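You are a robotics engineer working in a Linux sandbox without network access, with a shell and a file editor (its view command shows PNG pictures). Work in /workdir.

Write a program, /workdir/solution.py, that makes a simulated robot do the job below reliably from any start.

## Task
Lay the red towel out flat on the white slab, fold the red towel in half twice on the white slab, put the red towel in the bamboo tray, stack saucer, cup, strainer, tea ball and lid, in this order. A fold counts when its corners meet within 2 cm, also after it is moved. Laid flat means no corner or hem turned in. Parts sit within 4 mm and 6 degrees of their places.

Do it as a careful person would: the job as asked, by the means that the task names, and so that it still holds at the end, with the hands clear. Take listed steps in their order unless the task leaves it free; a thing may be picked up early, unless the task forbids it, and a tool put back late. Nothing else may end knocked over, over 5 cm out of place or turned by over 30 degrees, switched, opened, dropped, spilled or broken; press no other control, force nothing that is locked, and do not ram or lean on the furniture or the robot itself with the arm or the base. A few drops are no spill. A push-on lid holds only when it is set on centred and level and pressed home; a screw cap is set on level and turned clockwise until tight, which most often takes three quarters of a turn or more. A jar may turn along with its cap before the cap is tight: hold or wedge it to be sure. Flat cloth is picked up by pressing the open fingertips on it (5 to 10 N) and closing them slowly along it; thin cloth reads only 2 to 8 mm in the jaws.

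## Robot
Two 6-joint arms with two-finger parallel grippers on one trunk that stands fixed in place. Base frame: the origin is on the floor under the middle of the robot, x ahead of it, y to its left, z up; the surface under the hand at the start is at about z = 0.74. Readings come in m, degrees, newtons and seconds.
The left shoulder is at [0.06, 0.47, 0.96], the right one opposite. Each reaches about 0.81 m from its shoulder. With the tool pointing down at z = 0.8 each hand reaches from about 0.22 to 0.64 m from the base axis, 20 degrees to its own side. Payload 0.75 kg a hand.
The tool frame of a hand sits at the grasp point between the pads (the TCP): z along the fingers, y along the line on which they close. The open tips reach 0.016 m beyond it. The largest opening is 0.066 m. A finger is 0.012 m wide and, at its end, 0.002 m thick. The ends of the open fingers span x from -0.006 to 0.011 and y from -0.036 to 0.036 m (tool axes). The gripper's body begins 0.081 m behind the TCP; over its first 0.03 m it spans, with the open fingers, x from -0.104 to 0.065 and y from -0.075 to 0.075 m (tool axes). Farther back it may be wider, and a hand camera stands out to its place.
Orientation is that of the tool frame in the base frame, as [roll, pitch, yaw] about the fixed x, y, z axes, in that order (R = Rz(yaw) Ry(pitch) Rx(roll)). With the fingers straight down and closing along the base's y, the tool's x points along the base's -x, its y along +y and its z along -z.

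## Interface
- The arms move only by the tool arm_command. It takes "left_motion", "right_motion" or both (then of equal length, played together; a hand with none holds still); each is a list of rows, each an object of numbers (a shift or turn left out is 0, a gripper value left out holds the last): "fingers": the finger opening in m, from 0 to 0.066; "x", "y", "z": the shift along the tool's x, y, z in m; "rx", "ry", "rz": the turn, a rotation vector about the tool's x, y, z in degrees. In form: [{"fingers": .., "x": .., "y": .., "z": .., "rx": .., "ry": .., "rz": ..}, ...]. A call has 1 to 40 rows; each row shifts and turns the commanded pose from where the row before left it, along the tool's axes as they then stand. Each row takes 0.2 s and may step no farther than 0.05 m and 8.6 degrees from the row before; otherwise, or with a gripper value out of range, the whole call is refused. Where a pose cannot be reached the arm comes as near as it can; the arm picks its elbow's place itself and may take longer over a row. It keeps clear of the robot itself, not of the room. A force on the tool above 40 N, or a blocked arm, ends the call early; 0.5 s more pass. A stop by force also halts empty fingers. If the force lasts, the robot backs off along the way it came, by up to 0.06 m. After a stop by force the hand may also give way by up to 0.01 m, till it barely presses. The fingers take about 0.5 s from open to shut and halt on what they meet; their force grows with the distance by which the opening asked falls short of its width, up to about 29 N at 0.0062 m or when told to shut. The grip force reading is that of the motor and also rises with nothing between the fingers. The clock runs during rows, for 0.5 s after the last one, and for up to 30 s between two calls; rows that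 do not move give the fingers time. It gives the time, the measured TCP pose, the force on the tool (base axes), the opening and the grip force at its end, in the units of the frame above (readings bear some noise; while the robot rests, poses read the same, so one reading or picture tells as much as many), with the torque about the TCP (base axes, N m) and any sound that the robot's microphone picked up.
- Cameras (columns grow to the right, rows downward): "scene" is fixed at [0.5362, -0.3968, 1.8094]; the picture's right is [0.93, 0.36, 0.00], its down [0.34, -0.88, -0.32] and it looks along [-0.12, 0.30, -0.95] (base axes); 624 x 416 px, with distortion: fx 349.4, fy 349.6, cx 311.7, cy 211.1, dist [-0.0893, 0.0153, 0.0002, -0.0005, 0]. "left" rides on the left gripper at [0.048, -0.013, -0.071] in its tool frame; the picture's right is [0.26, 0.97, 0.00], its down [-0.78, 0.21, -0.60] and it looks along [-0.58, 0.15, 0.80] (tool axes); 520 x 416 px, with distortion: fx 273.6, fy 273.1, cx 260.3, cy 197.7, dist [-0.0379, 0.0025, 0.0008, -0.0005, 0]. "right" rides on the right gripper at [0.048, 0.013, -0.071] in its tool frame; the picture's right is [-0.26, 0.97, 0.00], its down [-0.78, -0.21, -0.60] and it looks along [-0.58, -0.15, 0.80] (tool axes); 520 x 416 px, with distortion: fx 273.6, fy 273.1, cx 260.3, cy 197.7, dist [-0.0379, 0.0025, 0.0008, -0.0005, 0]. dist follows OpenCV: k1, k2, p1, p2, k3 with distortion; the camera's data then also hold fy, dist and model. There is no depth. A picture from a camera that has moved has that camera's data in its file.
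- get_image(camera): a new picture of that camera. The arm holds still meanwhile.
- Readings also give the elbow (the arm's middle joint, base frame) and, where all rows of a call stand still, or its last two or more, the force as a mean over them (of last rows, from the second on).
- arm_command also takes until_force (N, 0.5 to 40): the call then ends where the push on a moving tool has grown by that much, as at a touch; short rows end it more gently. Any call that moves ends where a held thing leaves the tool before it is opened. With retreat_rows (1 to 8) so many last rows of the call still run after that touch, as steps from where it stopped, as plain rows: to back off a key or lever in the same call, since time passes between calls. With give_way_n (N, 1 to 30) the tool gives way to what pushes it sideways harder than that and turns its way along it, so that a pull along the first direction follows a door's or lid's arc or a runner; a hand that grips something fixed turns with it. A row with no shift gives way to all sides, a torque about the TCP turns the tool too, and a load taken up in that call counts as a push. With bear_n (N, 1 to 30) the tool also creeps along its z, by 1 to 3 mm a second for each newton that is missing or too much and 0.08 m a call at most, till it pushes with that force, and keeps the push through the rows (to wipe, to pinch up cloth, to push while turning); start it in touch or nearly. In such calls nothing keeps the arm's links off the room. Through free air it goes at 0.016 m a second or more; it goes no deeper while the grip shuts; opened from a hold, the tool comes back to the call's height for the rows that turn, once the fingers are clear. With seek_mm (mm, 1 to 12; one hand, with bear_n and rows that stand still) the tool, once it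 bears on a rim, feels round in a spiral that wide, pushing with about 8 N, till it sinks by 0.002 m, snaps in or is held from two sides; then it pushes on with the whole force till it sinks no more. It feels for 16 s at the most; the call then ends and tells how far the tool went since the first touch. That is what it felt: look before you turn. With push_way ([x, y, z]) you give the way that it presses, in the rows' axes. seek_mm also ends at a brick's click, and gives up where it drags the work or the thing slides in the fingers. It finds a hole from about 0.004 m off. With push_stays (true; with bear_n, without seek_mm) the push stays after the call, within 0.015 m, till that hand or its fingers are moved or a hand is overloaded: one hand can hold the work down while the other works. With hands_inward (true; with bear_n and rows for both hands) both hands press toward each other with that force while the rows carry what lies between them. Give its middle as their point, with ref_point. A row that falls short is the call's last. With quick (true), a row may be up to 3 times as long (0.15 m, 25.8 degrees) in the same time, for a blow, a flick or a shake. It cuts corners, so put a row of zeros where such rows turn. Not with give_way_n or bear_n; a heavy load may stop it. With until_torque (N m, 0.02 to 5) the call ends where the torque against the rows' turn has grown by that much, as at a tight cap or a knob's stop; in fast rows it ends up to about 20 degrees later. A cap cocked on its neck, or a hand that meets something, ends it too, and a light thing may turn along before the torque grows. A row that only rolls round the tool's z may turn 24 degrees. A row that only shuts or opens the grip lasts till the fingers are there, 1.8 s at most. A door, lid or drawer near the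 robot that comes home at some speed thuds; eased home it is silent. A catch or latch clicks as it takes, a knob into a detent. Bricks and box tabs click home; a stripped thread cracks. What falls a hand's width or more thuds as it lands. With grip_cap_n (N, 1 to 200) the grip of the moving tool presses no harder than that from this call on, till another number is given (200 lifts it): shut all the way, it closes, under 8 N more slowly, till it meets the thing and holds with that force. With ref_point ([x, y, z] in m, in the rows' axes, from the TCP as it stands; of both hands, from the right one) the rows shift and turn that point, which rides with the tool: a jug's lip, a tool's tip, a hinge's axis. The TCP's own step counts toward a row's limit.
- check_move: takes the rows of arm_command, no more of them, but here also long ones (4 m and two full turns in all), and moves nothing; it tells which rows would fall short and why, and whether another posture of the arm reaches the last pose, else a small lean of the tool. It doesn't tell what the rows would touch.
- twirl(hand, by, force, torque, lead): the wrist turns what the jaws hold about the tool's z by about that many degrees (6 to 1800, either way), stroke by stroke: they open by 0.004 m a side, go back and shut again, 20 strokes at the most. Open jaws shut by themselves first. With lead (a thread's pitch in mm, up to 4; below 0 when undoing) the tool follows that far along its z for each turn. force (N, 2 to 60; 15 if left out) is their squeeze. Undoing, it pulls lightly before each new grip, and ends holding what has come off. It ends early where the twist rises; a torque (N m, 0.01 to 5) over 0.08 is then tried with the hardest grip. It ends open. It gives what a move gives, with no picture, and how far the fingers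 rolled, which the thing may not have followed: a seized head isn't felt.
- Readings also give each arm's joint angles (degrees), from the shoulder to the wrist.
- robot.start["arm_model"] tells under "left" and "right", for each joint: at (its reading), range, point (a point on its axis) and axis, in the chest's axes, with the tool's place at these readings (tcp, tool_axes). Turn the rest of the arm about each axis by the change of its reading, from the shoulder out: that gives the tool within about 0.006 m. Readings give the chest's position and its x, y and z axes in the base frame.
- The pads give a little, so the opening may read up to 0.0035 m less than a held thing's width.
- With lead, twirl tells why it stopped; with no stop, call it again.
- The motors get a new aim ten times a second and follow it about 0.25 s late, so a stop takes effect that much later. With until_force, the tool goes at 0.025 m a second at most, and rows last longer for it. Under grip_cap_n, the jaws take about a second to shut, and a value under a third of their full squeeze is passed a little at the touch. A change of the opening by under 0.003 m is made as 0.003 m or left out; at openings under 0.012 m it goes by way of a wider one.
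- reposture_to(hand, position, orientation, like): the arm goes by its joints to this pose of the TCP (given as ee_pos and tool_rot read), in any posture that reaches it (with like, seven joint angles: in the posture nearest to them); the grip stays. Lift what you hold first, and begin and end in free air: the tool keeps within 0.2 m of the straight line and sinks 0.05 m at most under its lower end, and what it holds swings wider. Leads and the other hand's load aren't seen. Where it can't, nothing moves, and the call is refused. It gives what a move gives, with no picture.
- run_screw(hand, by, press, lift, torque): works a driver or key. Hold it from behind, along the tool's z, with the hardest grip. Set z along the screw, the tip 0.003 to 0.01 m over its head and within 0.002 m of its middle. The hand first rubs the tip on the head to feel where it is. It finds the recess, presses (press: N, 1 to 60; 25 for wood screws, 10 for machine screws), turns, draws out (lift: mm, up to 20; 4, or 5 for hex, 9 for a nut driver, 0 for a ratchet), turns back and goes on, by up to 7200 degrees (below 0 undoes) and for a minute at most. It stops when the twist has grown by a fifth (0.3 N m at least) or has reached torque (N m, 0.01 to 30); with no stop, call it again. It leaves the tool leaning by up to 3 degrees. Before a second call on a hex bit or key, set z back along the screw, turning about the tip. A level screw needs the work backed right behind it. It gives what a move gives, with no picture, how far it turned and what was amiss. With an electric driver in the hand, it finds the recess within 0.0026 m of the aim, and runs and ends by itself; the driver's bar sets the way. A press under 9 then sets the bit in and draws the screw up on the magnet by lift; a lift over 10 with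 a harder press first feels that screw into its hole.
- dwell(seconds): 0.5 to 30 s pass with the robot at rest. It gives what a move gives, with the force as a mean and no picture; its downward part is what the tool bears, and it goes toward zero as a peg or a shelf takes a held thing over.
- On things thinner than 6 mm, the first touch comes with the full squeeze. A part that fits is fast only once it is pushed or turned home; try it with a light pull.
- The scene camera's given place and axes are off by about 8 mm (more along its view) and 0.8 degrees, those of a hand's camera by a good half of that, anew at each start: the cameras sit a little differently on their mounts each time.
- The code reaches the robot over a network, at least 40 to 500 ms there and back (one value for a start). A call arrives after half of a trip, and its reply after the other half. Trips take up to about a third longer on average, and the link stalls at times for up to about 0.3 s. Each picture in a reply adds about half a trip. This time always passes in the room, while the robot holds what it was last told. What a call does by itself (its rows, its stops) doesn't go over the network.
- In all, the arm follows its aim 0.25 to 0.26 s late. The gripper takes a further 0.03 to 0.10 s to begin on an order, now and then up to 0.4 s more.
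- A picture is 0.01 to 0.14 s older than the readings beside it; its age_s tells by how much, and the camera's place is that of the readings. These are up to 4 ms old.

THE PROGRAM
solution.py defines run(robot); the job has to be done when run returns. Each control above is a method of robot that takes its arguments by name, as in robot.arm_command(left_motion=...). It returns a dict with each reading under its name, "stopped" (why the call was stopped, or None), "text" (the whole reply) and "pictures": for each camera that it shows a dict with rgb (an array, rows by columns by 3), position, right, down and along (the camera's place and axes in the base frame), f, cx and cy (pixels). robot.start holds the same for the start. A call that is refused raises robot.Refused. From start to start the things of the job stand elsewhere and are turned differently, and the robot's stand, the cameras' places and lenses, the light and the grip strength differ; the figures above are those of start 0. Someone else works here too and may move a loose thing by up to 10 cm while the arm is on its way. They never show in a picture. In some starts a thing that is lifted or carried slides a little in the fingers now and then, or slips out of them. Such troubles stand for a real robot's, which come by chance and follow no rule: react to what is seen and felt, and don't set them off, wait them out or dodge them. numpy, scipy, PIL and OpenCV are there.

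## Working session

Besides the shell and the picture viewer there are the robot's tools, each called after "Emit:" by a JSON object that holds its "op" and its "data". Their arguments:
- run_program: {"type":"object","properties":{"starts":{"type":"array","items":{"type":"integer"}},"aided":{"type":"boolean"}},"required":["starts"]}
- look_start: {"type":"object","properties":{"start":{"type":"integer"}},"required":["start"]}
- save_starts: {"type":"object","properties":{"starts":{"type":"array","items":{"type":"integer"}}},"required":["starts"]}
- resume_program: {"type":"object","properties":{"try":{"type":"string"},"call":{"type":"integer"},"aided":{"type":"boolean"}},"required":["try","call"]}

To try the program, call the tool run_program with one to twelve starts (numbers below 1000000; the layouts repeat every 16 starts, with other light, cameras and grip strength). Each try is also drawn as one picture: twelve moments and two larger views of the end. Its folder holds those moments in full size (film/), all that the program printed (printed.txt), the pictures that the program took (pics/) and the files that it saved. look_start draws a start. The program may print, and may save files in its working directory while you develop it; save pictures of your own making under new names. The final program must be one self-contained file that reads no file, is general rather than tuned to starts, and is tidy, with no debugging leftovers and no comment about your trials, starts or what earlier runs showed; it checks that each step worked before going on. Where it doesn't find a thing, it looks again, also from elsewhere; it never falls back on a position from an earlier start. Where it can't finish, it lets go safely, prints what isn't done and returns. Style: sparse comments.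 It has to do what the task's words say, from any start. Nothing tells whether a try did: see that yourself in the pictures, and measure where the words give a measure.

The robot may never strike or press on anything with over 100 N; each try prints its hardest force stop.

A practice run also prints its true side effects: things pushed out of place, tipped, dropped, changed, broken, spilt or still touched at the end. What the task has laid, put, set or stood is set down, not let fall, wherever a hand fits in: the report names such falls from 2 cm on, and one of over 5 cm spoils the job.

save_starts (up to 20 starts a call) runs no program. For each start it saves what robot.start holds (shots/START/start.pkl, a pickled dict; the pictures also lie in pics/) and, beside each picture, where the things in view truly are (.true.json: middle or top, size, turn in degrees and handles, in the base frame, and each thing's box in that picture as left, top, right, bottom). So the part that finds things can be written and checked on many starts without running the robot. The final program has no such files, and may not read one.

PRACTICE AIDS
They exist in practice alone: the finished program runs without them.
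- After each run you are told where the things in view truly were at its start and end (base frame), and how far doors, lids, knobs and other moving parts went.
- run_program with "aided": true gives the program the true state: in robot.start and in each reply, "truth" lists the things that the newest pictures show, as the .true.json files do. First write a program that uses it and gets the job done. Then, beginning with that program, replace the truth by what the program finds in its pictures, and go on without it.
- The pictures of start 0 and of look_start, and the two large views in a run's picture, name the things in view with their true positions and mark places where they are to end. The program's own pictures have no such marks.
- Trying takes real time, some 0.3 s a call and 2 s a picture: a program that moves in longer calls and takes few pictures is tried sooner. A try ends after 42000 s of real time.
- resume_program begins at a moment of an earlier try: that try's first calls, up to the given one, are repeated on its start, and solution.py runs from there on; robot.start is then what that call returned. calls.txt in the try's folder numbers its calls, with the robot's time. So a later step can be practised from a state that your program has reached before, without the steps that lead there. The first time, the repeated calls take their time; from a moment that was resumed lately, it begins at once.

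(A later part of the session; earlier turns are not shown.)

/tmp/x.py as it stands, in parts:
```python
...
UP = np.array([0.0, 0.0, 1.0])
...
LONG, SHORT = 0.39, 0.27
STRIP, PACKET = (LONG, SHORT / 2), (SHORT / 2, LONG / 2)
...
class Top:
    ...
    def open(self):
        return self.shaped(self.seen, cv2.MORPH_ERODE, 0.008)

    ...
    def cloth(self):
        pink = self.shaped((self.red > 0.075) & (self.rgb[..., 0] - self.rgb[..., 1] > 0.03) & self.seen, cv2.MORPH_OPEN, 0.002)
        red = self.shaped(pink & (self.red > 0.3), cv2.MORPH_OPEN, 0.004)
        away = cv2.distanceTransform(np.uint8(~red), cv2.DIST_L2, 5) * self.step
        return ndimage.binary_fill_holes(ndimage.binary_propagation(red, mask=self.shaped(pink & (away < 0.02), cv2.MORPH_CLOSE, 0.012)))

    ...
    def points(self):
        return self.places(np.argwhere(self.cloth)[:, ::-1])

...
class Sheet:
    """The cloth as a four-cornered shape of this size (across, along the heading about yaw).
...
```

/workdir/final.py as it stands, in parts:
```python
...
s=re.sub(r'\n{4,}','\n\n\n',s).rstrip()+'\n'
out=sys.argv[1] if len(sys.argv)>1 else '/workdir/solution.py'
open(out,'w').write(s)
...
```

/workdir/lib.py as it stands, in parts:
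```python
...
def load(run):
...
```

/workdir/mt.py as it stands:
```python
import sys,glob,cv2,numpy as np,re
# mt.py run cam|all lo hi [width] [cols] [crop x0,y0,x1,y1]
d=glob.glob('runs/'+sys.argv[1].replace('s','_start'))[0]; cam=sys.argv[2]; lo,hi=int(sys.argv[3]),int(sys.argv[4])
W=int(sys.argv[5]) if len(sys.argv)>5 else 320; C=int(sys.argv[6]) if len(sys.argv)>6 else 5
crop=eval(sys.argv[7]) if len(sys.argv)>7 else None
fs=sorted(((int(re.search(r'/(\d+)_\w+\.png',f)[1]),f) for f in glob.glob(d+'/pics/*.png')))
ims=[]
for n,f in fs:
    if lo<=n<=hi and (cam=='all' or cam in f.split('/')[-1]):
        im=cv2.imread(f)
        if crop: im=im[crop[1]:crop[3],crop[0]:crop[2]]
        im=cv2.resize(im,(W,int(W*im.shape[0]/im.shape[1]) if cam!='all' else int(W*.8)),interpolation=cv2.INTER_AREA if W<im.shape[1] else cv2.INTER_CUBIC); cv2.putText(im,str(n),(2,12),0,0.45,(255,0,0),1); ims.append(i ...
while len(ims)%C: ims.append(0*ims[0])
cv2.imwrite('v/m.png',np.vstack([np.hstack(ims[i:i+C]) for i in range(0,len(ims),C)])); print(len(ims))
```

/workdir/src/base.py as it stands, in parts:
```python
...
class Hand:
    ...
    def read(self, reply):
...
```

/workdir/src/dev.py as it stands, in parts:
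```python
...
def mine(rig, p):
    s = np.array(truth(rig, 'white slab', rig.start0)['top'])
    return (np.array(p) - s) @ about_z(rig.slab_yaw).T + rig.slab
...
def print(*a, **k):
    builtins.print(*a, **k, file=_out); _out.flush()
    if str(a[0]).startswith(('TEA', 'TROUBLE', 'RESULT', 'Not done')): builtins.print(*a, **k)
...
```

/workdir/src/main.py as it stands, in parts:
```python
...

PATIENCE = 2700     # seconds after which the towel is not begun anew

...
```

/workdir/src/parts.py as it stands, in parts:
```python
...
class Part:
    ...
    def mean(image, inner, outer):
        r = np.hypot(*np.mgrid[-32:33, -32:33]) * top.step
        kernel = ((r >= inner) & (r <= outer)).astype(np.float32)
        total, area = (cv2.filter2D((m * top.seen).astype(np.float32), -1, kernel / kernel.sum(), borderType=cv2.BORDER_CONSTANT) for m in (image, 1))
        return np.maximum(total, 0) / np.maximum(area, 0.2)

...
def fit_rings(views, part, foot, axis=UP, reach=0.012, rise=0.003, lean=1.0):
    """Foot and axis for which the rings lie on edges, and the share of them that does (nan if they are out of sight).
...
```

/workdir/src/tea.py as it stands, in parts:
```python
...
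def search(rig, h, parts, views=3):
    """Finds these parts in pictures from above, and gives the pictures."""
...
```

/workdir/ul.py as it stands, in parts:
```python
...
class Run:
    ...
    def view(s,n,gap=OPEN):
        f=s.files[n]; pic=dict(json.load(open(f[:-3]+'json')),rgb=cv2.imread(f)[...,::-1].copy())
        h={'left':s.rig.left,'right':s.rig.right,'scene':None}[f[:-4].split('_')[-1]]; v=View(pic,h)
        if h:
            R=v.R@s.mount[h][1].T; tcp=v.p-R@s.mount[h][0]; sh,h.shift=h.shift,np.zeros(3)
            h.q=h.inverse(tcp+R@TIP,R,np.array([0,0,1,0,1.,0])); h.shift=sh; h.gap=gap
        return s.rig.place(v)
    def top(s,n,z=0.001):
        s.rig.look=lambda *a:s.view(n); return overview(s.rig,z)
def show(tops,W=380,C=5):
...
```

View /workdir/runs/204_start234/film.png

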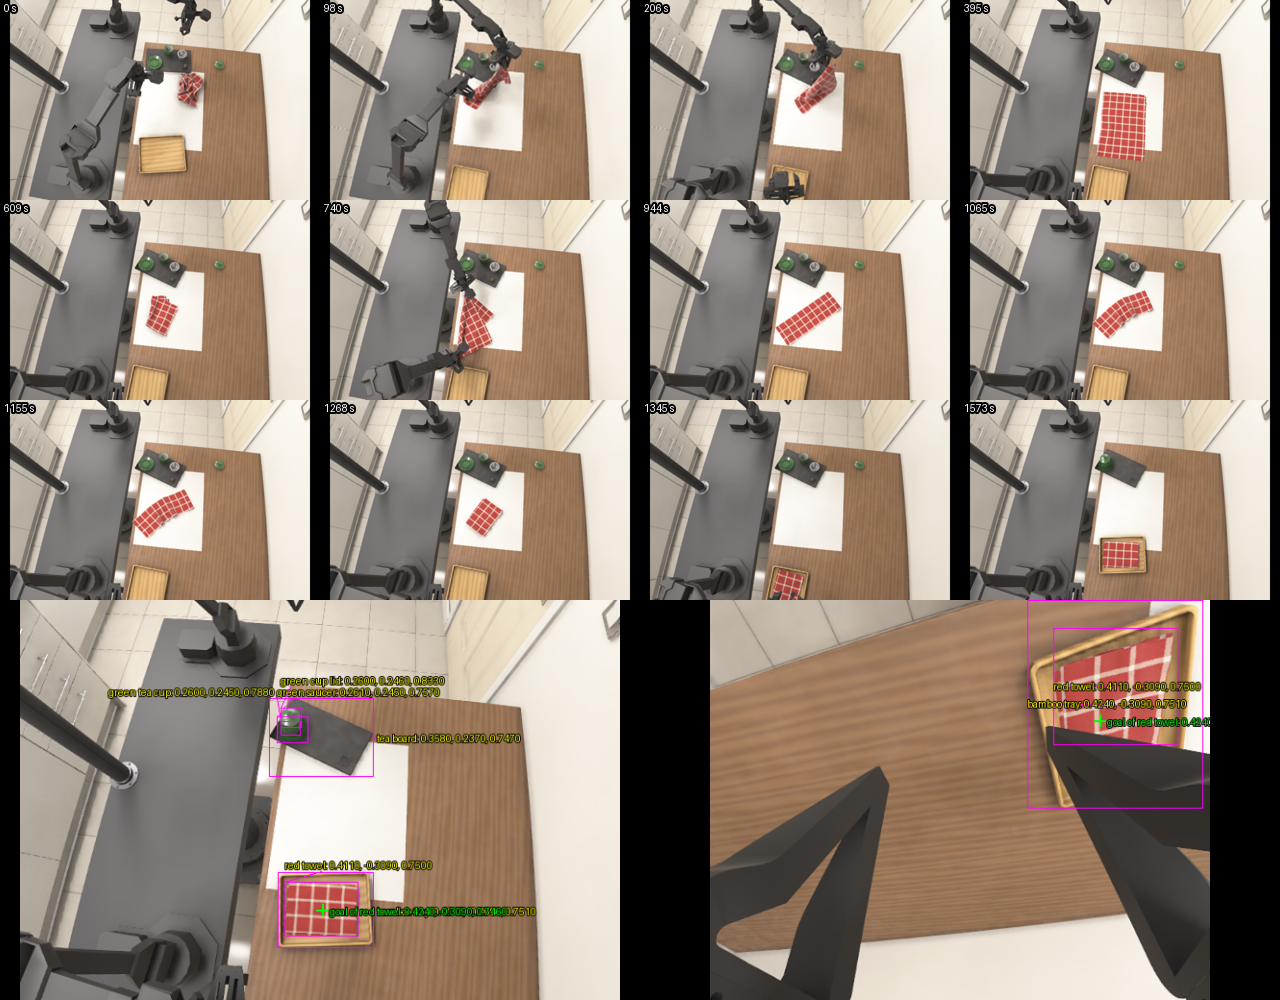

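```bash
cd /workdir && python3 - <<'E'
import glob,re,pickle
import numpy as np
np.set_printoptions(precision=4,suppress=True)
for f in sorted(glob.glob('runs/*/mine.txt')):
    if int(f[5:8])<160: continue
    L=open(f).read().split('\n'); part=None
    for i,l in enumerate(L):
        m=re.match(r'(cup|strainer|tea ball|lid) [\d.]+$',l)
        if m: part=m[1]
        if l.startswith('   SLIP'):
            nx=[x.strip()[:60] for x in L[i+1:i+9] if x.strip().startswith(('at grip','lying','TROUBLE'))][:1]
            print(f[5:-9],part,l.strip()[5:],nx)
L=pickle.load(open('runs/206_start231/log.pkl','rb'))
for m in L['moves'][20:26]: print(m['clock'],m['left']['goal'],m['left']['tip'],m['left']['gap'],m['n'],m['stopped'])
for s in (227,234):
  L=pickle.load(open('runs/206_start%d/log.pkl'%s,'rb'))
  for m in L['moves'][20:]:
    if m['left']['gap']<0.063: print(s,m['clock'],m['left']['goal'],((m['left']['tip']-m['left']['goal'])*1000).round(1),m['left']['gap'],m['n']) if m['n']>2 else 0
E
grep -n "FINGER_BALLS =\|BODY_BALLS =\|_BALLS =" -A1 src/base.py; sed -n 140,200p src/base.py
```

```text
161_start32 strainer 0.0492 [0.6384 0.3181 0.8041] ['at grip [ 1.3  0.2 -1.8] tilt 3 gap 0.0619 9.9']
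161_start38 None [(0.003, array([0.5753, 0.0944, 1.0628])), (0.0, array([ 0.5709, -0.1907,  1.0662]))] []
161_start38 tea ball 0.0 [0.4549 0.3682 0.7856] []
165_start46 strainer 0.0487 [0.708  0.2267 0.8015] ['at grip [ 0.2 -0.5  0. ] tilt 30 gap 0.0623 9.9']
165_start48 strainer 0.0371 [0.6411 0.3168 0.8085] ['at grip [-0.3  1.  -0.8] tilt 6 gap 0.0619 12.5']
165_start49 strainer 0.0359 [0.4162 0.2594 0.8154] ['at grip [ 0.2  0.5 -0.9] tilt 0 gap 0.0601 12.9']
165_start55 None [(0.0005, array([0.2626, 0.1431, 1.2283]))] []
166_start61 None [(0.0, array([0.5767, 0.1475, 1.0718])), (0.0015, array([ 0.5788, -0.1375,  1.0693]))] []
166_start66 strainer 0.044 [0.4324 0.3055 0.8184] ['at grip [-0.1 -0.3  0.9] tilt 0 gap 0.0619 9.8']
166_start71 cup 0.0003 [0.3612 0.4329 0.9004] []
172_start72 None [(0.0007, array([0.5634, 0.0797, 1.0052]))] []
172_start78 None [(0.0, array([0.5232, 0.1599, 1.0077])), (0.002, array([ 0.5243, -0.2456,  1.0101]))] []
173_start84 cup 0.0237 [0.3015 0.3624 0.8339] []
174_start95 cup 0.0115 [0.395  0.2928 0.8682] ['at grip [ 0.3 -0.6  0.3] tilt 0 gap 0.0587 19.2']
174_start97 None [(0.0024, array([0.5186, 0.105 , 1.0657])), (0.0007, array([ 0.5175, -0.1764,  1.0699]))] []
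181_start120 None [(0.0, array([ 0.3264, -0.1344,  1.2258]))] []
193_start216 strainer 0.0504 [0.5487 0.2119 0.879 ] ['at grip [-1.  -1.   0.6] tilt 0 gap 0.0624 9.9']
194_start212 strainer 0.0454 [0.4348 0.3128 0.8168] ['at grip [ 0.8  0.1 -0.2] tilt 0 gap 0.062 10.1']
194_start212 strainer 0.036 [0.4345 0.3131 0.8232] []
198_start32 cup 0.03 [0.4272 0.3732 0.8471] ['at grip [ 0.6  0.2 -1.1] tilt 0 gap 0.0588 19.2']
198_start32 cup 0.0317 [0.4249 0.3699 0.8277] ['at grip [-0.6 -0.4 -0.9] tilt 0 gap 0.0588 19.0']
198_start46 cup 0.0305 [0.3153 0.2862 0.8718] ['at grip [ 0.3  1.1 -1.3] tilt 30 gap 0.0604 9.9']
201_start209 None 0.0 ['at grip [ 0.5 -1.  -0.3] gap 0.0215 5.9']
201_start209 None 0.0 []
201_start212 None 0.0 ['at grip [-1.  -0.5  0.2] gap 0.0192 3.7']
201_start212 None 0.0 ['at grip [0.7 0.4 0.3] gap 0.0164 5.2']
201_start212 None 0.0008 []
201_start215 None 0.0 ['at grip [ 0.4  1.3 -0.7] gap 0.0223 9.9']
201_start215 None 0.0 ['at grip [ 0.8 -0.2  0.9] gap 0.0173 5.2']
201_start215 None 0.0 []
201_start217 None 0.0 ['at grip [0.3 1.3 0.2] gap 0.0208 6.4']
201_start217 None 0.0 ['at grip [ 0.7 -0.  -0.1] gap 0.0129 4.7']
201_start217 None 0.0 ['at grip [ 0.8  0.2 -0.3] gap 0.0 25.8']
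201_start220 None 0.0 ['at grip [-0.1 -0.2  0.2] gap 0.0 5.6']
202_start212 None 0.0046 ['at grip [ 0.8 -0.9  0.1] gap 0.0246 5.1']
202_start217 None 0.0 ['at grip [-0.5 -0.6 -1. ] gap 0.0244 7.3']
202_start217 None 0.0 ['at grip [1.1 0.8 0.1] gap 0.0248 4.5']
202_start220 None 0.0 ['at grip [1.  0.6 0.5] gap 0.0253 6.6']
203_start146 cup 0.0034 [0.4587 0.3458 0.8715] ['lying [0.46   0.364  0.7708] [0.479  0.3569 0.7795] 160.0 0.']
206_start231 cup 0.0 [0.4426 0.3851 0.8613] ['lying [0.612  0.284  0.7723] [0.5484 0.305  0.7809] 0.0 0.54']
75.5 [0.2932 0.4357 0.8005] [0.2944 0.4352 0.8009] 0.0659 6 None
76.6 [0.2932 0.4357 0.8005] [0.294  0.4358 0.7998] 0.0659 2 None
78.2 [0.3115 0.4437 0.8004] [0.3105 0.4428 0.8009] 0.0659 4 None
81.5 [0.3115 0.4437 0.8304] [0.3125 0.4444 0.8319] 0.0604 3 None
84.4 [0.4426 0.3851 0.8613] [0.4426 0.3851 0.8613] 0.0 22 stopped in row 9 (left hand): the held thing left the tool; the commanded pose is now the measured one
88.5 [0.25   0.3    1.0423] [0.2488 0.3001 1.043 ] 0.0659 15 None
227 81.2 [0.4741 0.3527 0.831 ] [-2.1 -0.3 -2.5] 0.0594 3
227 84.2 [0.3472 0.2998 0.8274] [2.2 1.4 1.2] 0.0594 11
227 108.4 [0.5013 0.2711 0.8127] [-0.7  0.4 -2.8] 0.0611 3
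227 111.8 [0.3675 0.3804 0.9438] [-1.   2.3  2.8] 0.0611 13
227 114.7 [0.3477 0.2993 0.8654] [ 0.5 -1.2 -1. ] 0.0611 8
227 120.8 [0.3477 0.2993 0.8251] [-1.6  0.6 -1.2] 0.0611 6
227 137.3 [0.5916 0.2633 0.7608] [-0.4 -2.  -0.1] 0.048 6
227 148.8 [0.5916 0.2633 0.7908] [-2.7  0.5 -7.1] 0.0252 3
227 151.4 [0.475  0.3524 0.7812] [-1.3 -1.3 -0.2] 0.0252 9
227 153.0 [0.475  0.3524 0.7622] [1.4 0.8 3. ] 0.0252 4
227 157.3 [0.475  0.3524 0.8022] [ 2.5 -0.7  0.9] 0.0401 4
227 184.6 [0.4778 0.3532 0.7571] [ 0.1  2.  -0.6] 0.045 6
227 191.4 [0.4778 0.3532 0.7871] [0.6 1.  0.5] 0.0253 3
227 194.4 [0.3659 0.3813 0.9464] [-1.  -0.9  0.6] 0.0253 11
227 197.4 [0.3461 0.2987 0.8419] [-0.6  1.8 -0.6] 0.0253 9
227 200.6 [0.3461 0.2987 0.8131] [ 0.1 -0.  -0.3] 0.0253 4
227 206.9 [0.3461 0.2987 0.8531] [ 0.2 -0.2  0.9] 0.0215 5
227 218.8 [0.7156 0.2789 0.7605] [ 0.   1.8 -1.3] 0.0392 6
227 226.6 [0.7156 0.2789 0.7905] [-0.1 -3.8  0.6] 0.0162 3
227 232.4 [0.2651 0.3813 0.9227] [0.4 1.2 6.5] 0.0161 25
227 235.5 [0.3475 0.3001 0.8576] [-2.   1.4 -3.2] 0.0161 9
227 241.3 [0.3481 0.2999 0.8817] [-0.4 -1.8  2.6] 0.0291 5
234 84.8 [0.4053 0.3409 0.8307] [-2.3  1.   0.2] 0.0604 3
234 87.5 [0.3194 0.262  0.8249] [-1.7 -0.8 -1.6] 0.0604 10
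234 109.8 [0.4959 0.3238 0.8135] [-1.2  0.7 -2.7] 0.0587 3
234 113.0 [0.35   0.34   0.9431] [-3.2 -1.9  2.4] 0.0587 12
234 115.8 [0.3201 0.2611 0.8635] [ 1.7  3.3 -2.5] 0.0587 8
234 121.5 [0.32   0.2611 0.8246] [-1.4  0.4 -1.6] 0.0587 6
234 136.8 [0.5243 0.2529 0.7597] [ 1.4  1.7 -0. ] 0.0477 6
234 142.7 [0.5243 0.2529 0.7897] [-1.1 -0.9 -4.6] 0.0246 3
234 145.2 [0.4068 0.3407 0.7806] [-4.1 -1.3 -1. ] 0.0246 9
234 146.8 [0.4068 0.3407 0.7616] [ 4.  -0.2  4.3] 0.0246 4
234 151.7 [0.4068 0.3407 0.8016] [-0.4 -0.5 -3.1] 0.0396 4
234 178.5 [0.4066 0.3437 0.7563] [-0.1  0.5 -0.1] 0.0466 6
234 183.5 [0.4066 0.3437 0.7863] [ 1.9 -2.1 -0.9] 0.025 3
234 186.2 [0.3505 0.3389 0.9461] [-4.8  0.3  1.1] 0.025 10
234 189.1 [0.3194 0.2609 0.8405] [ 2.4  1.1 -1.4] 0.025 9
234 193.2 [0.3194 0.2609 0.8126] [-2.2  0.9 -0.5] 0.025 4
234 199.5 [0.3194 0.2609 0.8526] [ 0.7 -0.4  1.1] 0.0191 5
234 211.9 [0.7625 0.2936 0.7609] [-0.1  2.5  2.3] 0.042 6
234 222.2 [0.7625 0.2936 0.7909] [ -6.8   3.9 -18.3] 0.0153 3
234 227.8 [0.2582 0.3763 0.9217] [ 0.3 -2.3  6.5] 0.0153 24
234 230.9 [0.3258 0.2586 0.8599] [ 0.1  6.6 -4.8] 0.0153 9
234 238.8 [0.3275 0.2579 0.883 ] [ 0.4 -2.6  4.1] 0.0293 5
15:BODY_BALLS = [(x, y, -0.089, 0.017) for x in (-0.014, 0.014) for y in (-0.06, -0.03, 0, 0.03, 0.06)] + \
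16-             [(-0.085, 0, -0.115, 0.031), (-0.045, 0, -0.125, 0.02), (0, 0, -0.125, 0.032), (0, 0, -0.16, 0.032)]
17:FINGER_BALLS = [(0.003, 0.001, 0.011, 0.006), (0.002, 0.005, -0.004, 0.011), (0.001, 0.008, -0.027, 0.018), (0, 0.008, -0.055, 0.027)]
18-SHUT_FINGERS = np.array([(x, s * y, z) for s in (-1, 1) for xs, y, z in (((-2, 9), 4, 16), ((-12, 14), 17, -14), ((-28, 26), 42, -45)) for x in xs]) / 1000
        (_, _, p, R), (_, _, p2, R2) = self.links(a), self.links(b)
        return [*map(float, R.T @ (p2 - p)), *map(float, np.degrees(turn_between(R, R2)))]

    def pushing(self, q, force):
        """The aim at which the soft joints push with this force where the fingertips are held up at q."""
        tip = self.forward(q)[0]
        return q + np.array([(self.forward(q + 1e-4 * e)[0] - tip) @ force for e in np.eye(6)]) / 1e-4 / STIFF

    @property
    def pose(self):
        return self.forward(self.q + self.offset)

    @property
    def tip(self):
        return self.pose[0]

    @property
    def goal(self):
        return self.forward(self.aim + self.offset)

    def bearing(self, p):
        return heading(np.asarray(p)[:2] - self.shoulder[:2])

    def reaches(self, tip, R, spare=0.0):
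        q = self.inverse(np.asarray(tip, float), R, EASY)
        return bool(np.all(q > LOW + np.radians(spare)) and np.all(q < HIGH - np.radians(spare)))

    def tilt_for(self, tip, yaw, wish=0.0):
        """The tilt nearest to wish with which tip is reached with ease, or None."""
        tilts = sorted(np.arange(-45.0, 80.0), key=lambda t: abs(t - wish))
        return next((t for t in tilts if self.reaches(tip, tool(yaw, t), 4)), None)

    def lean(self, tip, yaw=None, wish=0.0):
        yaw = self.bearing(tip) if yaw is None else yaw
        tilt = self.tilt_for(tip, yaw, wish)
        if tilt is None:
            raise Trouble(f'the {self.name} hand does not reach {np.round(tip, 2)}')
        return tool(yaw, tilt)

    def ease(self, tip, R, spare=4.0):
        """R, leant toward or away from the shoulder by as little as the reach needs."""
        axis = np.cross(direction(self.bearing(tip)), UP)
        for tilt in sorted(np.radians(np.arange(-60.0, 80.0, 2)), key=abs):
            if self.reaches(tip, turned(tilt * axis) @ R, spare):
                return turned(tilt * axis) @ R
        raise Trouble(f'the {self.name} hand does not reach {np.round(tip, 2)}')

    def balls(self, tip, R, gap=OPEN):
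        """Centres and radii of balls that fill the hand and the forearm."""
        fingers = [(x, s * (gap / 2 + y), z, r) for s in (-1, 1) for x, y, z, r in FINGER_BALLS]
        own = np.array(BODY_BALLS + fingers + [(0.05, -0.013 * self.side, -0.073, 0.017)])
        elbow, wrist, tcp, _ = self.links(self.inverse(np.asarray(tip, float), R, EASY))
        return np.r_[tcp + own[:, :3] @ R.T, np.linspace(wrist, elbow, 7)], np.r_[own[:, 3], [0.035] * 7]


def space(a, b):
    """Least distance between two sets of balls."""
    return float((np.linalg.norm(a[0][:, None] - b[0], axis=2) - a[1][:, None] - b[1]).min())


class Rig:
```

```bash
cd /workdir && cat > w11.py <<'E'
from ul import *
r=Run('204s227'); ns=[n for n in sorted(r.files)[-30:] if 'left' in r.files[n]]
S=np.array([.3465,.2998,r.rig.table+0.01]); print(ns)
for n in ns:
    v=r.view(n); s=fit_rings([v],SAUCER,S,UP,0.005,0.0004,0.4); c=fit_rings([v],CUP,S+0.005*UP,UP,0.006,0.0004,0.4); t=fit_rings([v],STRAINER,S+0.0305*UP,UP,0.006,0.0004,0.4)
    print(n,' | '.join('%s %s %.2f'%(k,((f[0]-S)[:2]*1000).round(1),f[2]) for k,f in zip(('saucer','cup','str'),(s,c,t)) if f[2]>0.45))
E
timeout 200 python3 w11.py; python3 mt.py 204s227 left 1405 1530 320 6
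```

```text
[1417, 1419, 1421, 1423, 1425, 1427, 1435, 1448, 1450, 1452, 1461, 1463, 1469, 1471, 1473, 1486, 1488, 1494, 1496, 1505, 1508, 1510, 1516, 1518, 1524]
1417 saucer [ 1.3 -0.2] 0.75
1419 saucer [ 2.8 -0.8] 0.96
1421 saucer [2.5 0.2] 0.79
1423 saucer [ 1.  -0.3] 0.88
1425 
1427 
1435 
1448 saucer [ 1.4 -0.2] 0.51 | cup [ 1.4 -1.1] 0.97 | str [-3.   1.6] 0.47
1450 
1452 
1461 cup [ 1.6 -1.3] 0.78
1463 
1469 saucer [ 2.  -0.4] 0.53 | str [ 1.6 -1.3] 0.90
1471 
1473 
1486 
1488 
1494 saucer [ 1.8 -0.7] 0.63 | str [ 1.1 -1.2] 0.98
1496 str [ 1.2 -1.3] 0.73
1505 saucer [ 1.7 -0.7] 0.49 | str [ 1.5 -3.7] 0.97
1508 
1510 
1516 str [ 1.4 -3.6] 0.65
1518 
1524 saucer [ 2.1 -0.8] 0.56
30
```

View /workdir/v/m.png

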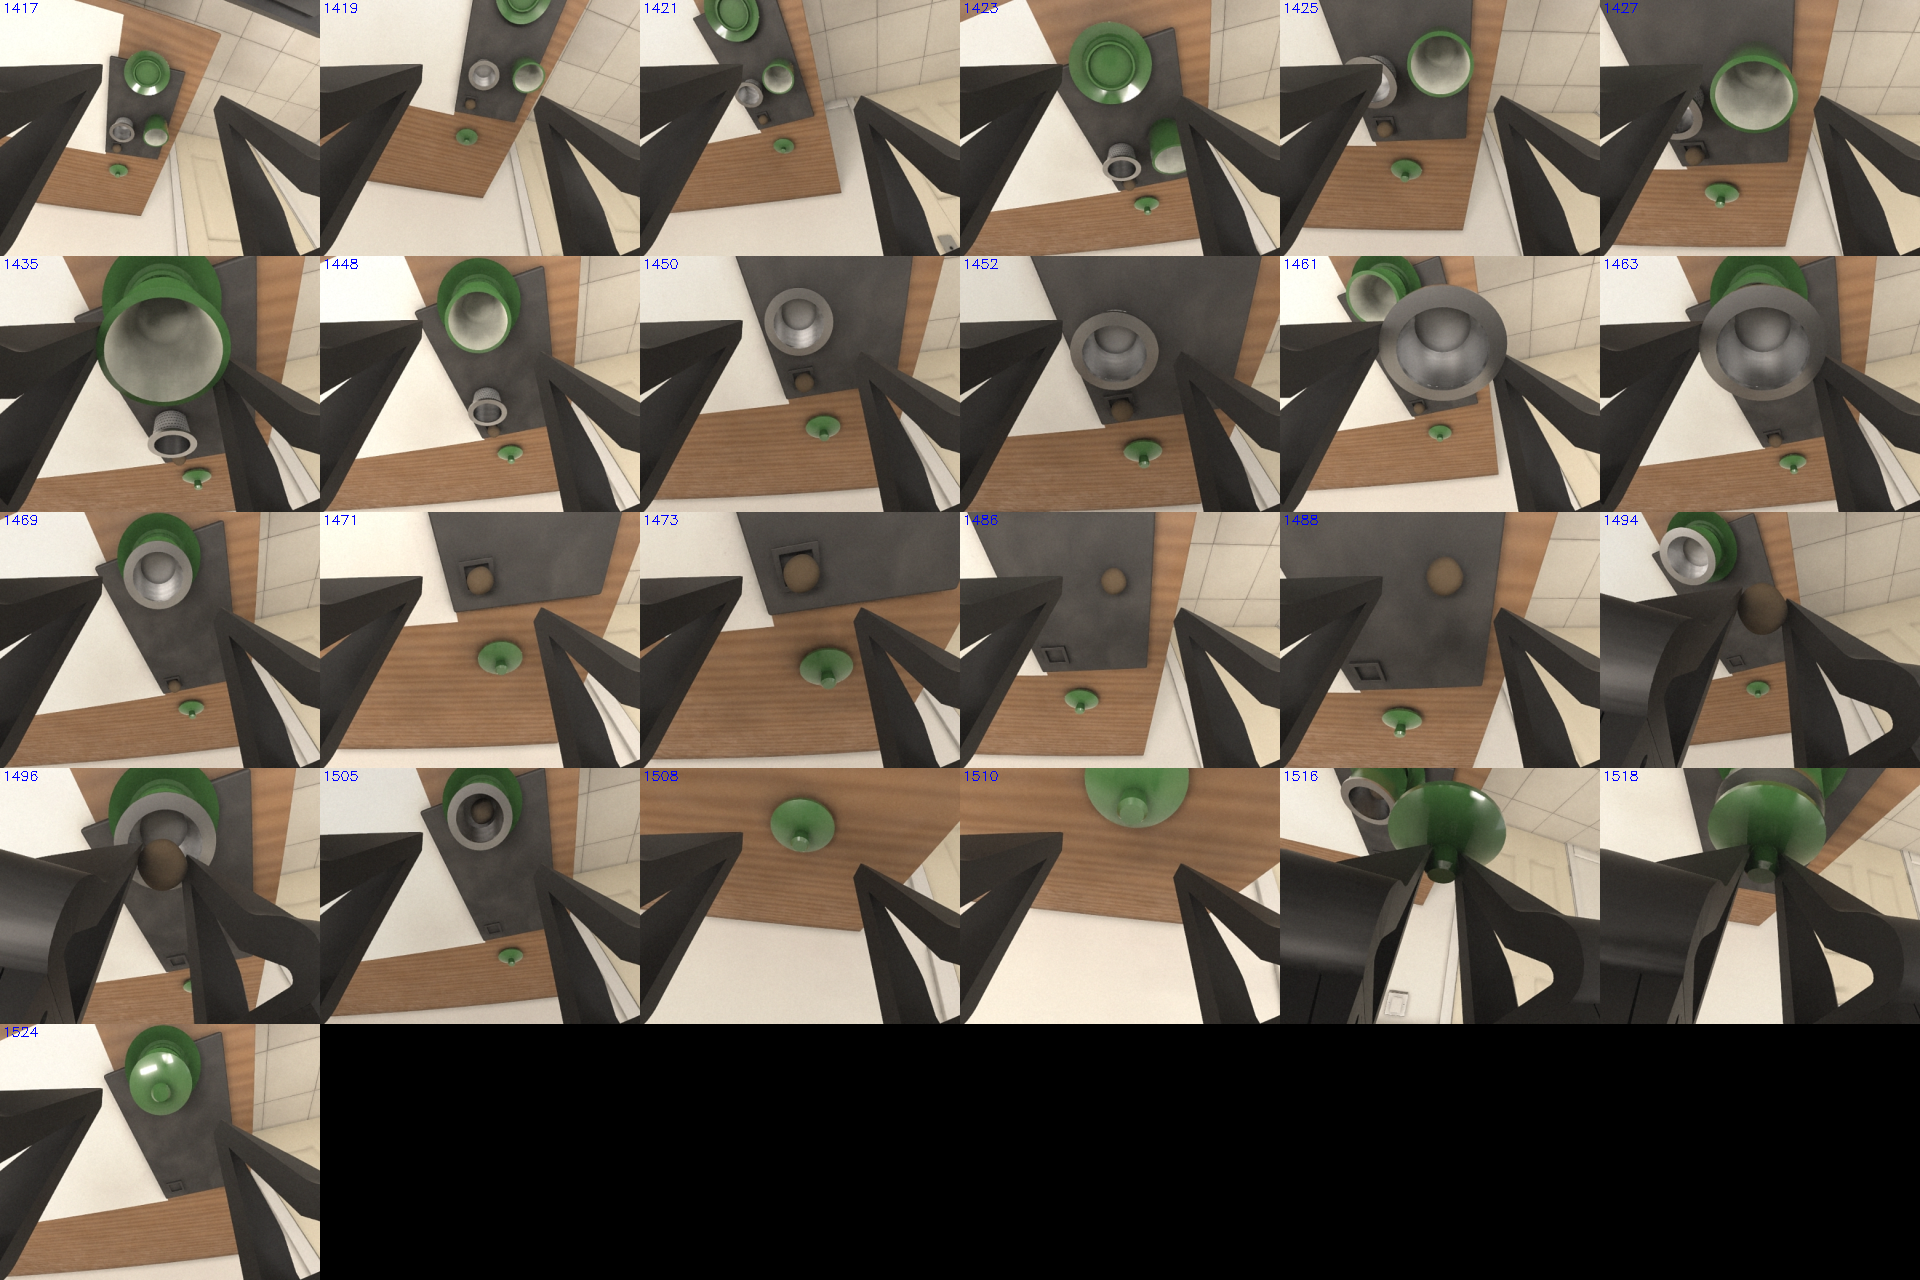

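```bash
cd /workdir && grep -n "def tea_report" -A10 src/dev.py; python3 - <<'E'
import glob,re,ast,collections
import numpy as np
R=[]
for f in sorted(glob.glob('runs/*/printed.txt')):
    if int(f[5:8])<186: continue
    t=open(f).read()
    try: t+=open(f.replace('printed','mine')).read()
    except: pass
    m=re.search(r'TEA (\[.*\])',t)
    if m:
        try: v=[float(a[0]) for a in ast.literal_eval(m[1])]
        except Exception as e: continue
        R.append((f[5:-12],v))
print(len(R))
for k in range(4): print(k,sorted(collections.Counter(round(v[k]*2)/2 for _,v in R if len(v)>k).items()))
print([(n,v) for n,v in R if v[0]>2.9])
print([(n,v) for n,v in R if int(n[:3])>=197 and max(v)>3.5])
E
```

```text
105:def tea_report(rig):
106-    T = {t['name']: t for d in LOG for t in d['truth'] or []}
107-    c = [np.array(T[n]['centre']) for n in ('green saucer', 'green tea cup', 'tea strainer', 'pressed tea ball', 'green cup lid')]
108-    print('TEA', [('%.1f' % (dist(c[a], c[b]) * 1000), '%.0f' % ((c[a][2] - c[b][2]) * 1000)) for a, b in ((1, 0), (2, 1), (3, 2), (4, 2))], rig.last['clock'])
109-import builtins, io
110-_out = open('mine.txt', 'w')
111-def print(*a, **k):
112-    builtins.print(*a, **k, file=_out); _out.flush()
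113-    if str(a[0]).startswith(('TEA', 'TROUBLE', 'RESULT', 'Not done')): builtins.print(*a, **k)
114-def tell(rig, tag):
115-    t = truth(rig, reply=rig.seen)
37
0 [(0.0, 6), (1.0, 11), (1.5, 12), (2.0, 7), (3.0, 1)]
1 [(0.0, 4), (1.0, 18), (1.5, 11), (2.0, 4)]
2 [(0.0, 3), (1.0, 5), (1.5, 8), (2.0, 7), (3.0, 4), (3.5, 3), (4.0, 4), (4.5, 1), (5.5, 1), (9.5, 1)]
3 [(0.0, 13), (1.0, 17), (1.5, 7)]
[('203_start147', [3.2, 1.0, 1.4, 1.0])]
[('198_start212', [2.2, 1.0, 4.5, 0.0]), ('198_start216', [1.4, 1.4, 4.1, 0.0]), ('198_start32', [0.0, 1.4, 4.0, 1.0]), ('198_start49', [1.0, 1.0, 4.2, 1.4]), ('200_start215', [1.4, 1.4, 5.4, 1.0]), ('200_start220', [1.4, 1.0, 9.5, 1.0]), ('203_start149', [2.0, 1.0, 3.6, 1.4])]
```

```bash
cd /workdir && cat > w12.py <<'E'
from ul import *
from multiprocessing import Pool
def crop(t,lab,r,W=310):
    im=np.clip(t.rgb*230,0,255).astype(np.uint8)[...,::-1].copy(); p=np.argwhere(t.cloth); c=(p.min(0)+p.max(0))//2; r=r/t.step
    k=W/(2*r); M=np.array([[k,0,-(c[1]-r)*k],[0,k,-(c[0]-r)*k]]); im=cv2.warpAffine(im,M,(W,W),flags=cv2.INTER_CUBIC); cv2.putText(im,lab,(2,14),0,0.5,(255,0,0),1); return im
def one(s):
    r=Run('204s%d'%s); flat=pack=None; strip=False
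    for n in sorted(r.files)[::-1][:110]:
        if 'scene' not in r.files[n]: continue
        try: t=r.top(n,0.003)
        except Exception: continue
        a=t.cloth.sum()*t.step**2/(LONG*SHORT)
        if pack is None and 0.22<a<0.36 and t.points.mean(0)[1]>-0.2: pack=crop(t,'%d #%d %.2f'%(s,n,a),0.14)
        if pack is not None and a>0.9: flat=crop(t,'%d #%d %.2f'%(s,n,a),0.23); break
    z=np.zeros((310,310,3),np.uint8)
    return (z if flat is None else flat),(z if pack is None else pack)
with Pool(2) as P: O=P.map(one,range(224,236))
cv2.imwrite('v/m.png',np.vstack([np.hstack([o[k] for o in O[i:i+6]]) for i in (0,6) for k in (0,1)]))
E
time timeout 300 python3 w12.py
```

```text
real	0m20.401s
user	0m38.227s
sys	0m1.162s
```

View /workdir/v/m.png

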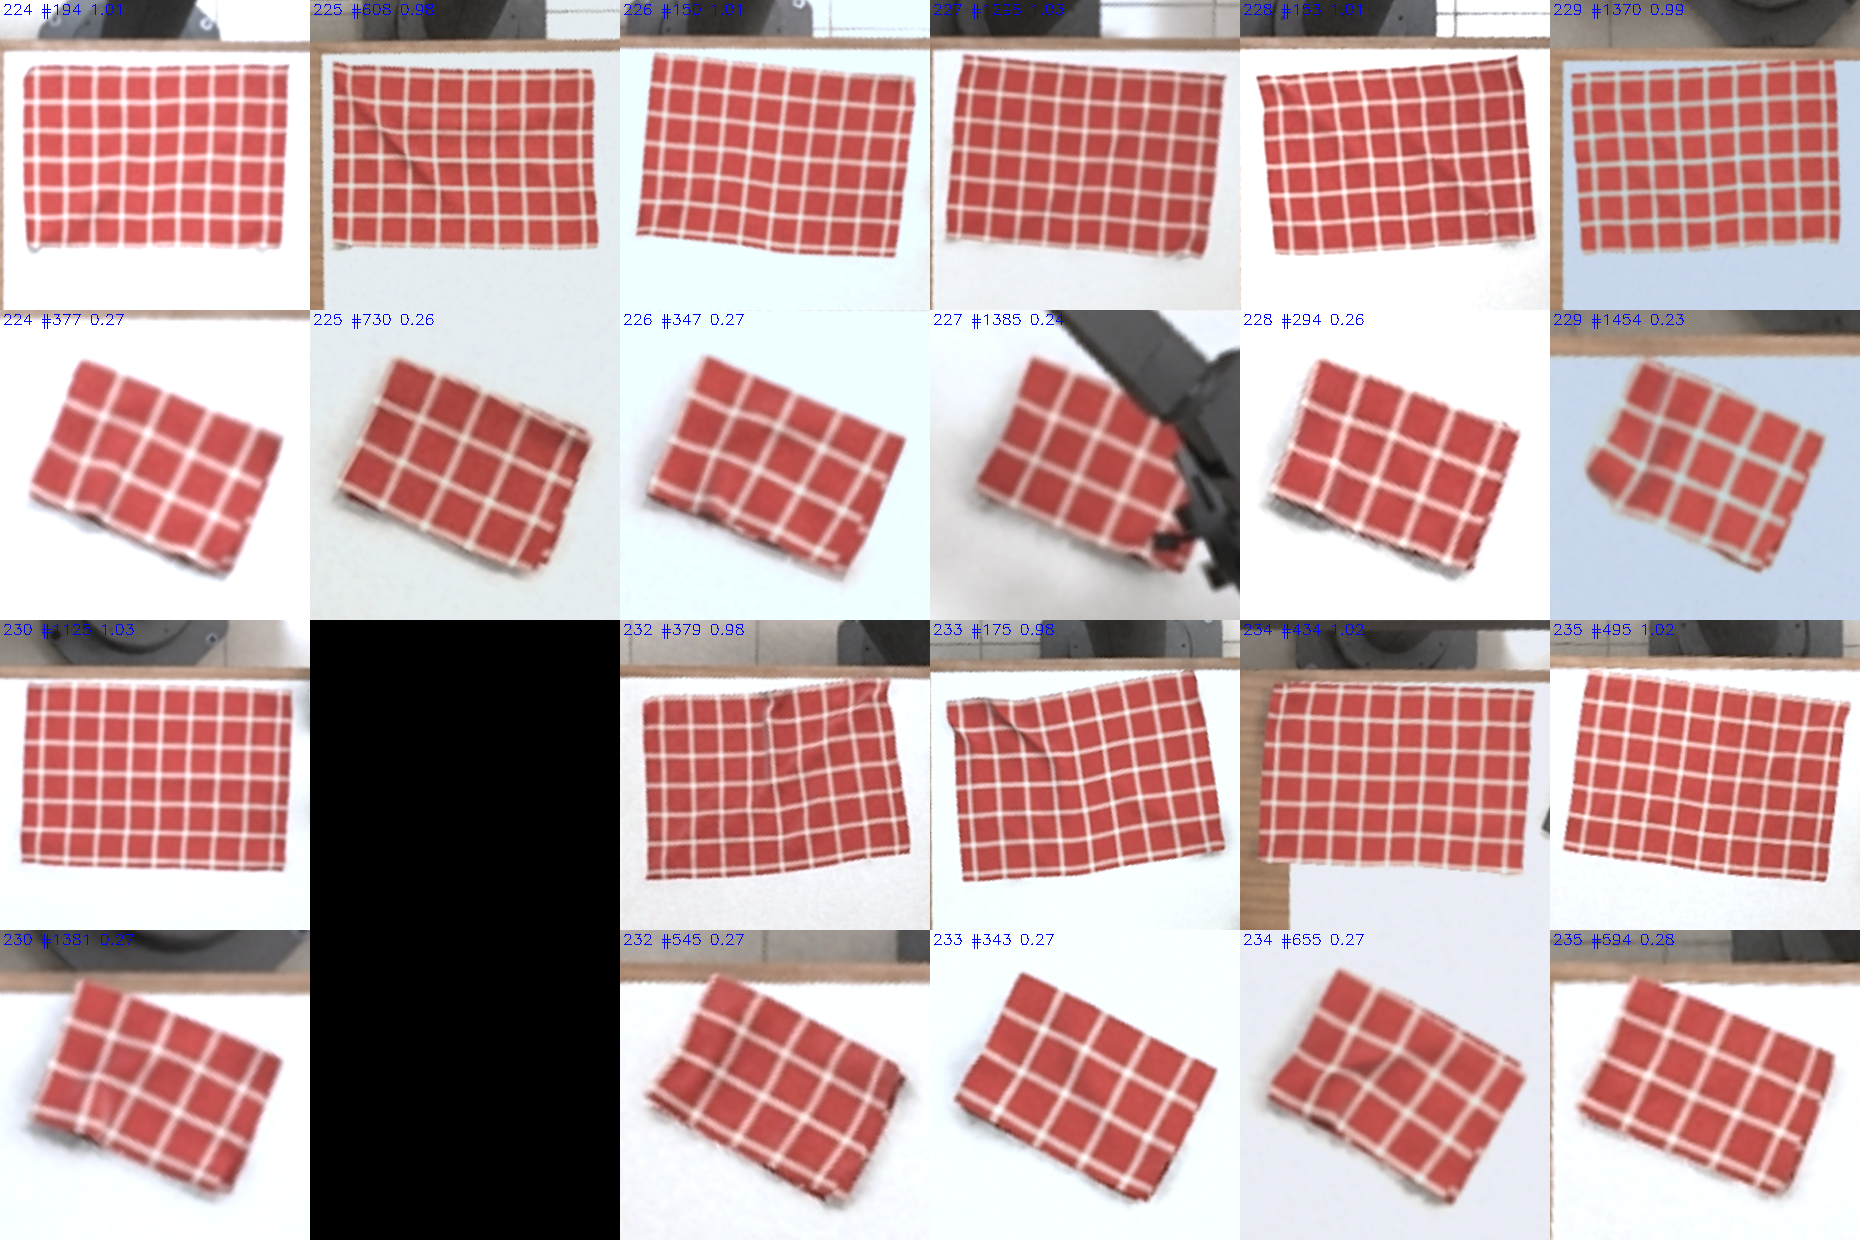

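```bash
cd /workdir && cat > w13.py <<'E'
from ul import *
r=Run('204s229'); T=[]
for n in sorted(r.files):
    if 1425<=n<=1490:
        print(n,r.files[n][-9:],end='; ')
        if 'scene' in r.files[n]:
            t=r.top(n,0.005); T.append((t,str(n)))
            try: print((Sheet(t,PACKET,-112.).excess*1000).round().astype(int).tolist())
            except Exception as e: print(repr(e))
print(r.rig.scene[0])
show(T,480,4)
E
timeout 100 python3 w13.py
```

```text
1443 scene.png; [[3, 2, -2, -3, -7, -5, -7], [3, -1, -4, -5, -6, 1, 2]]
1454 scene.png; [[-6, -5, -11, -13, -13, -13, -11], [-6, 1, -2, -4, -6, 2, 2]]
1459 scene.png; [[-36, -15, -9, -7, -4, -8, -24], [-51, -70, -62, -48, -27, -52, -45]]
1461 right.png; 1472 right.png; 1473 scene.png; [[7, 9, 9, 10, 6, 5, 6], [-1, 0, 3, 1, 3, 5, 6]]
1475 right.png; 1483 scene.png; [[-61, -59, -58, -58, -58, -55, -53], [66, 65, 65, 65, 64, 66, 64]]
1485 right.png; 1488 _left.png; 1490 _left.png; [0.3627 0.1099 1.9932]
```

View /workdir/v/m.png

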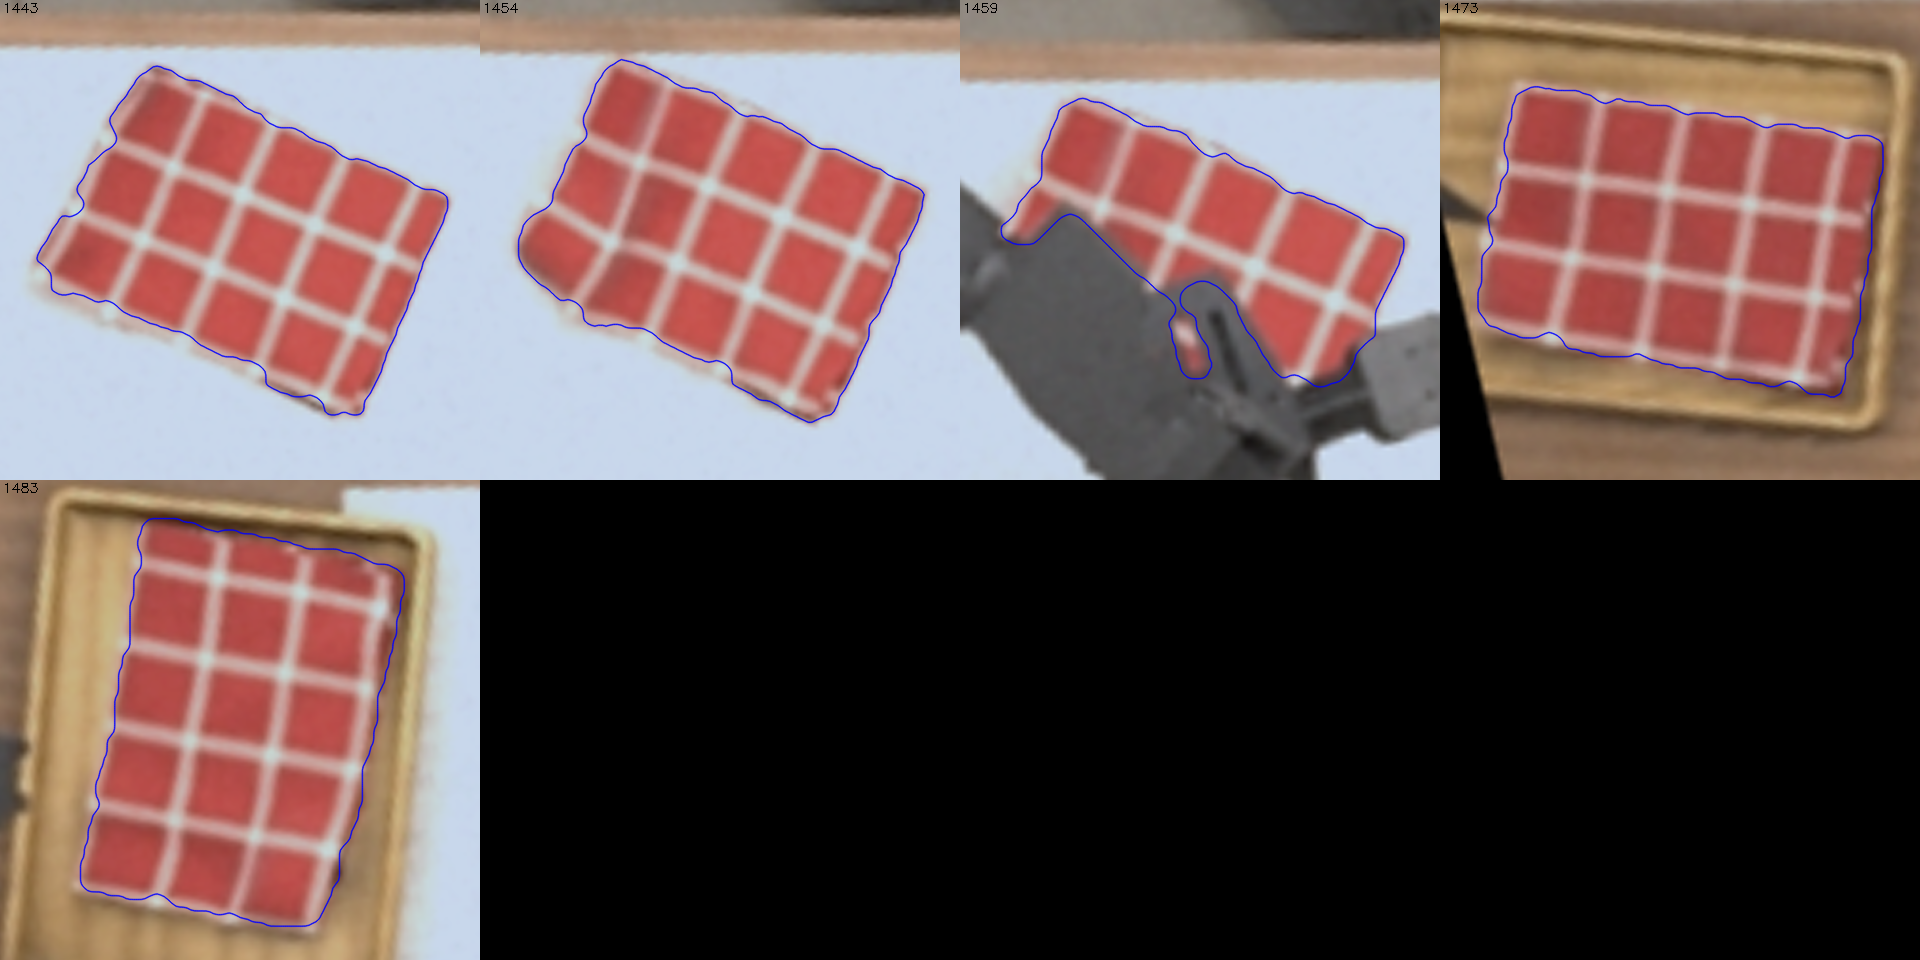

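```bash
cd /workdir && sed -i 's/^PATIENCE = 2700     #/PATIENCE = 10000    #/' src/main.py && python3 final.py && cp solution.py old/final_v5.py && diff runs/204_start224/solution.py solution.py; grep -n "#" solution.py | grep -v "# ------" | sed -E 's/^([0-9]+):.*# /\1: /'; grep -n "^import\|^from" solution.py; grep -nE "truth|pickle|\bopen\(|imwrite|imread|environ|/workdir" solution.py; python3 - <<'E'
import ast,re,builtins,symtable
src=open('solution.py').read(); t=ast.parse(src)
names=[n.name for n in ast.walk(t) if isinstance(n,(ast.FunctionDef,ast.ClassDef))]+[x.id for n in t.body if isinstance(n,ast.Assign) for tg in n.targets for x in ast.walk(tg) if isinstance(x,ast.Name)]
print('unused',[n for n in names if len(re.findall(r'\b%s\b'%n,src))<2])
import solution
def walk(s):
    for y in s.get_symbols():
        if y.is_global() and y.is_referenced() and not hasattr(solution,y.get_name()) and not hasattr(builtins,y.get_name()): print('undefined',s.get_name(),y.get_name())
    for c in s.get_children(): walk(c)
walk(symtable.symtable(src,'s','exec')); print(callable(solution.run))
import numpy as np,itertools
C={224:[[379,-286,753],[376,-288,753],[384,-286,747],[388,-285,753]],225:[[299,-268,750],[295,-278,752],[308,-265,757],[304,-269,747]],226:[[359,-328,747],[364,-330,760],[357,-329,758],[354,-329,748]],227:[[335,-341,748],[337,-346,748],[341,-344,747],[347,-340,750]],228:[[307,-226,749],[309,-225,751],[313,-225,760],[315,-225,747]],229:[[341,-234,749],[339,-241,758],[344,-240,757],[344,-240,747]],230:[[350,-378,747],[357,-379,760],[345,-385,757],[345,-381,748]],231:[[274,-300,754],[273,-298,753],[277,-293,747],[279,-298,754]],232:[[352,-356,747],[353,-358,758],[343,-359,757],[346,-364,747]],233:[[329,-246,752],[333,-243,747],[327,-245,747],[327,-245,749]],234:[[310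,-247,754],[312,-258,752],[318,-254,749],[314,-248,760]],235:[[404,-245,747],[402,-241,758],[396,-242,752],[394,-245,748]]}
print({s:round(float(max(np.linalg.norm(np.subtract(a,b)) for a,b in itertools.combinations(c,2))),1) for s,c in C.items()})
E
```

```text
2236 lines; longest 168 ; prints: ["print(f'Not done: {what} ({reason}).')"]
2184c2184
< PATIENCE = 2700     # seconds after which the towel is not begun anew
---
> PATIENCE = 10000    # seconds after which the towel is not begun anew
8: middle of the fingertips, tool axes
13: how far friction holds a joint behind its order
14: N m a radian
32: the last ones come of pictures that show too little
541: hues of the table and the fingers in white light
728: how far inside a corner the fingers close
776: beyond the table
1032: lengthens the packet's lowest layer, which always lands a little slack
1493: heading of the strip for the second fold
1494: heading in which the packet is drawn into the tray
1540: bent to and fro, the layers hang close together
1628: radius at the foot and under the rim, of parts that can tip over
1829: front of the robot's platform, and its top over the table
2170: set down once, the ball rocks onto its flat side and later lands without a leap
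2172: out of its holder, it can be taken farther into the fingers
2184: seconds after which the towel is not begun anew
1:from functools import cached_property
3:import numpy as np
4:import cv2
5:from scipy import ndimage
6:from scipy.spatial.transform import Rotation as Rot
585:    def open(self):
unused []
undefined top x
undefined top y
undefined top s
undefined top xs
undefined top z
undefined top a
True
{224: 12.4, 225: 19.1, 226: 15.7, 227: 12.2, 228: 13.2, 229: 12.1, 230: 17.1, 231: 10.3, 232: 14.4, 233: 7.1, 234: 13.2, 235: 13.4}
```

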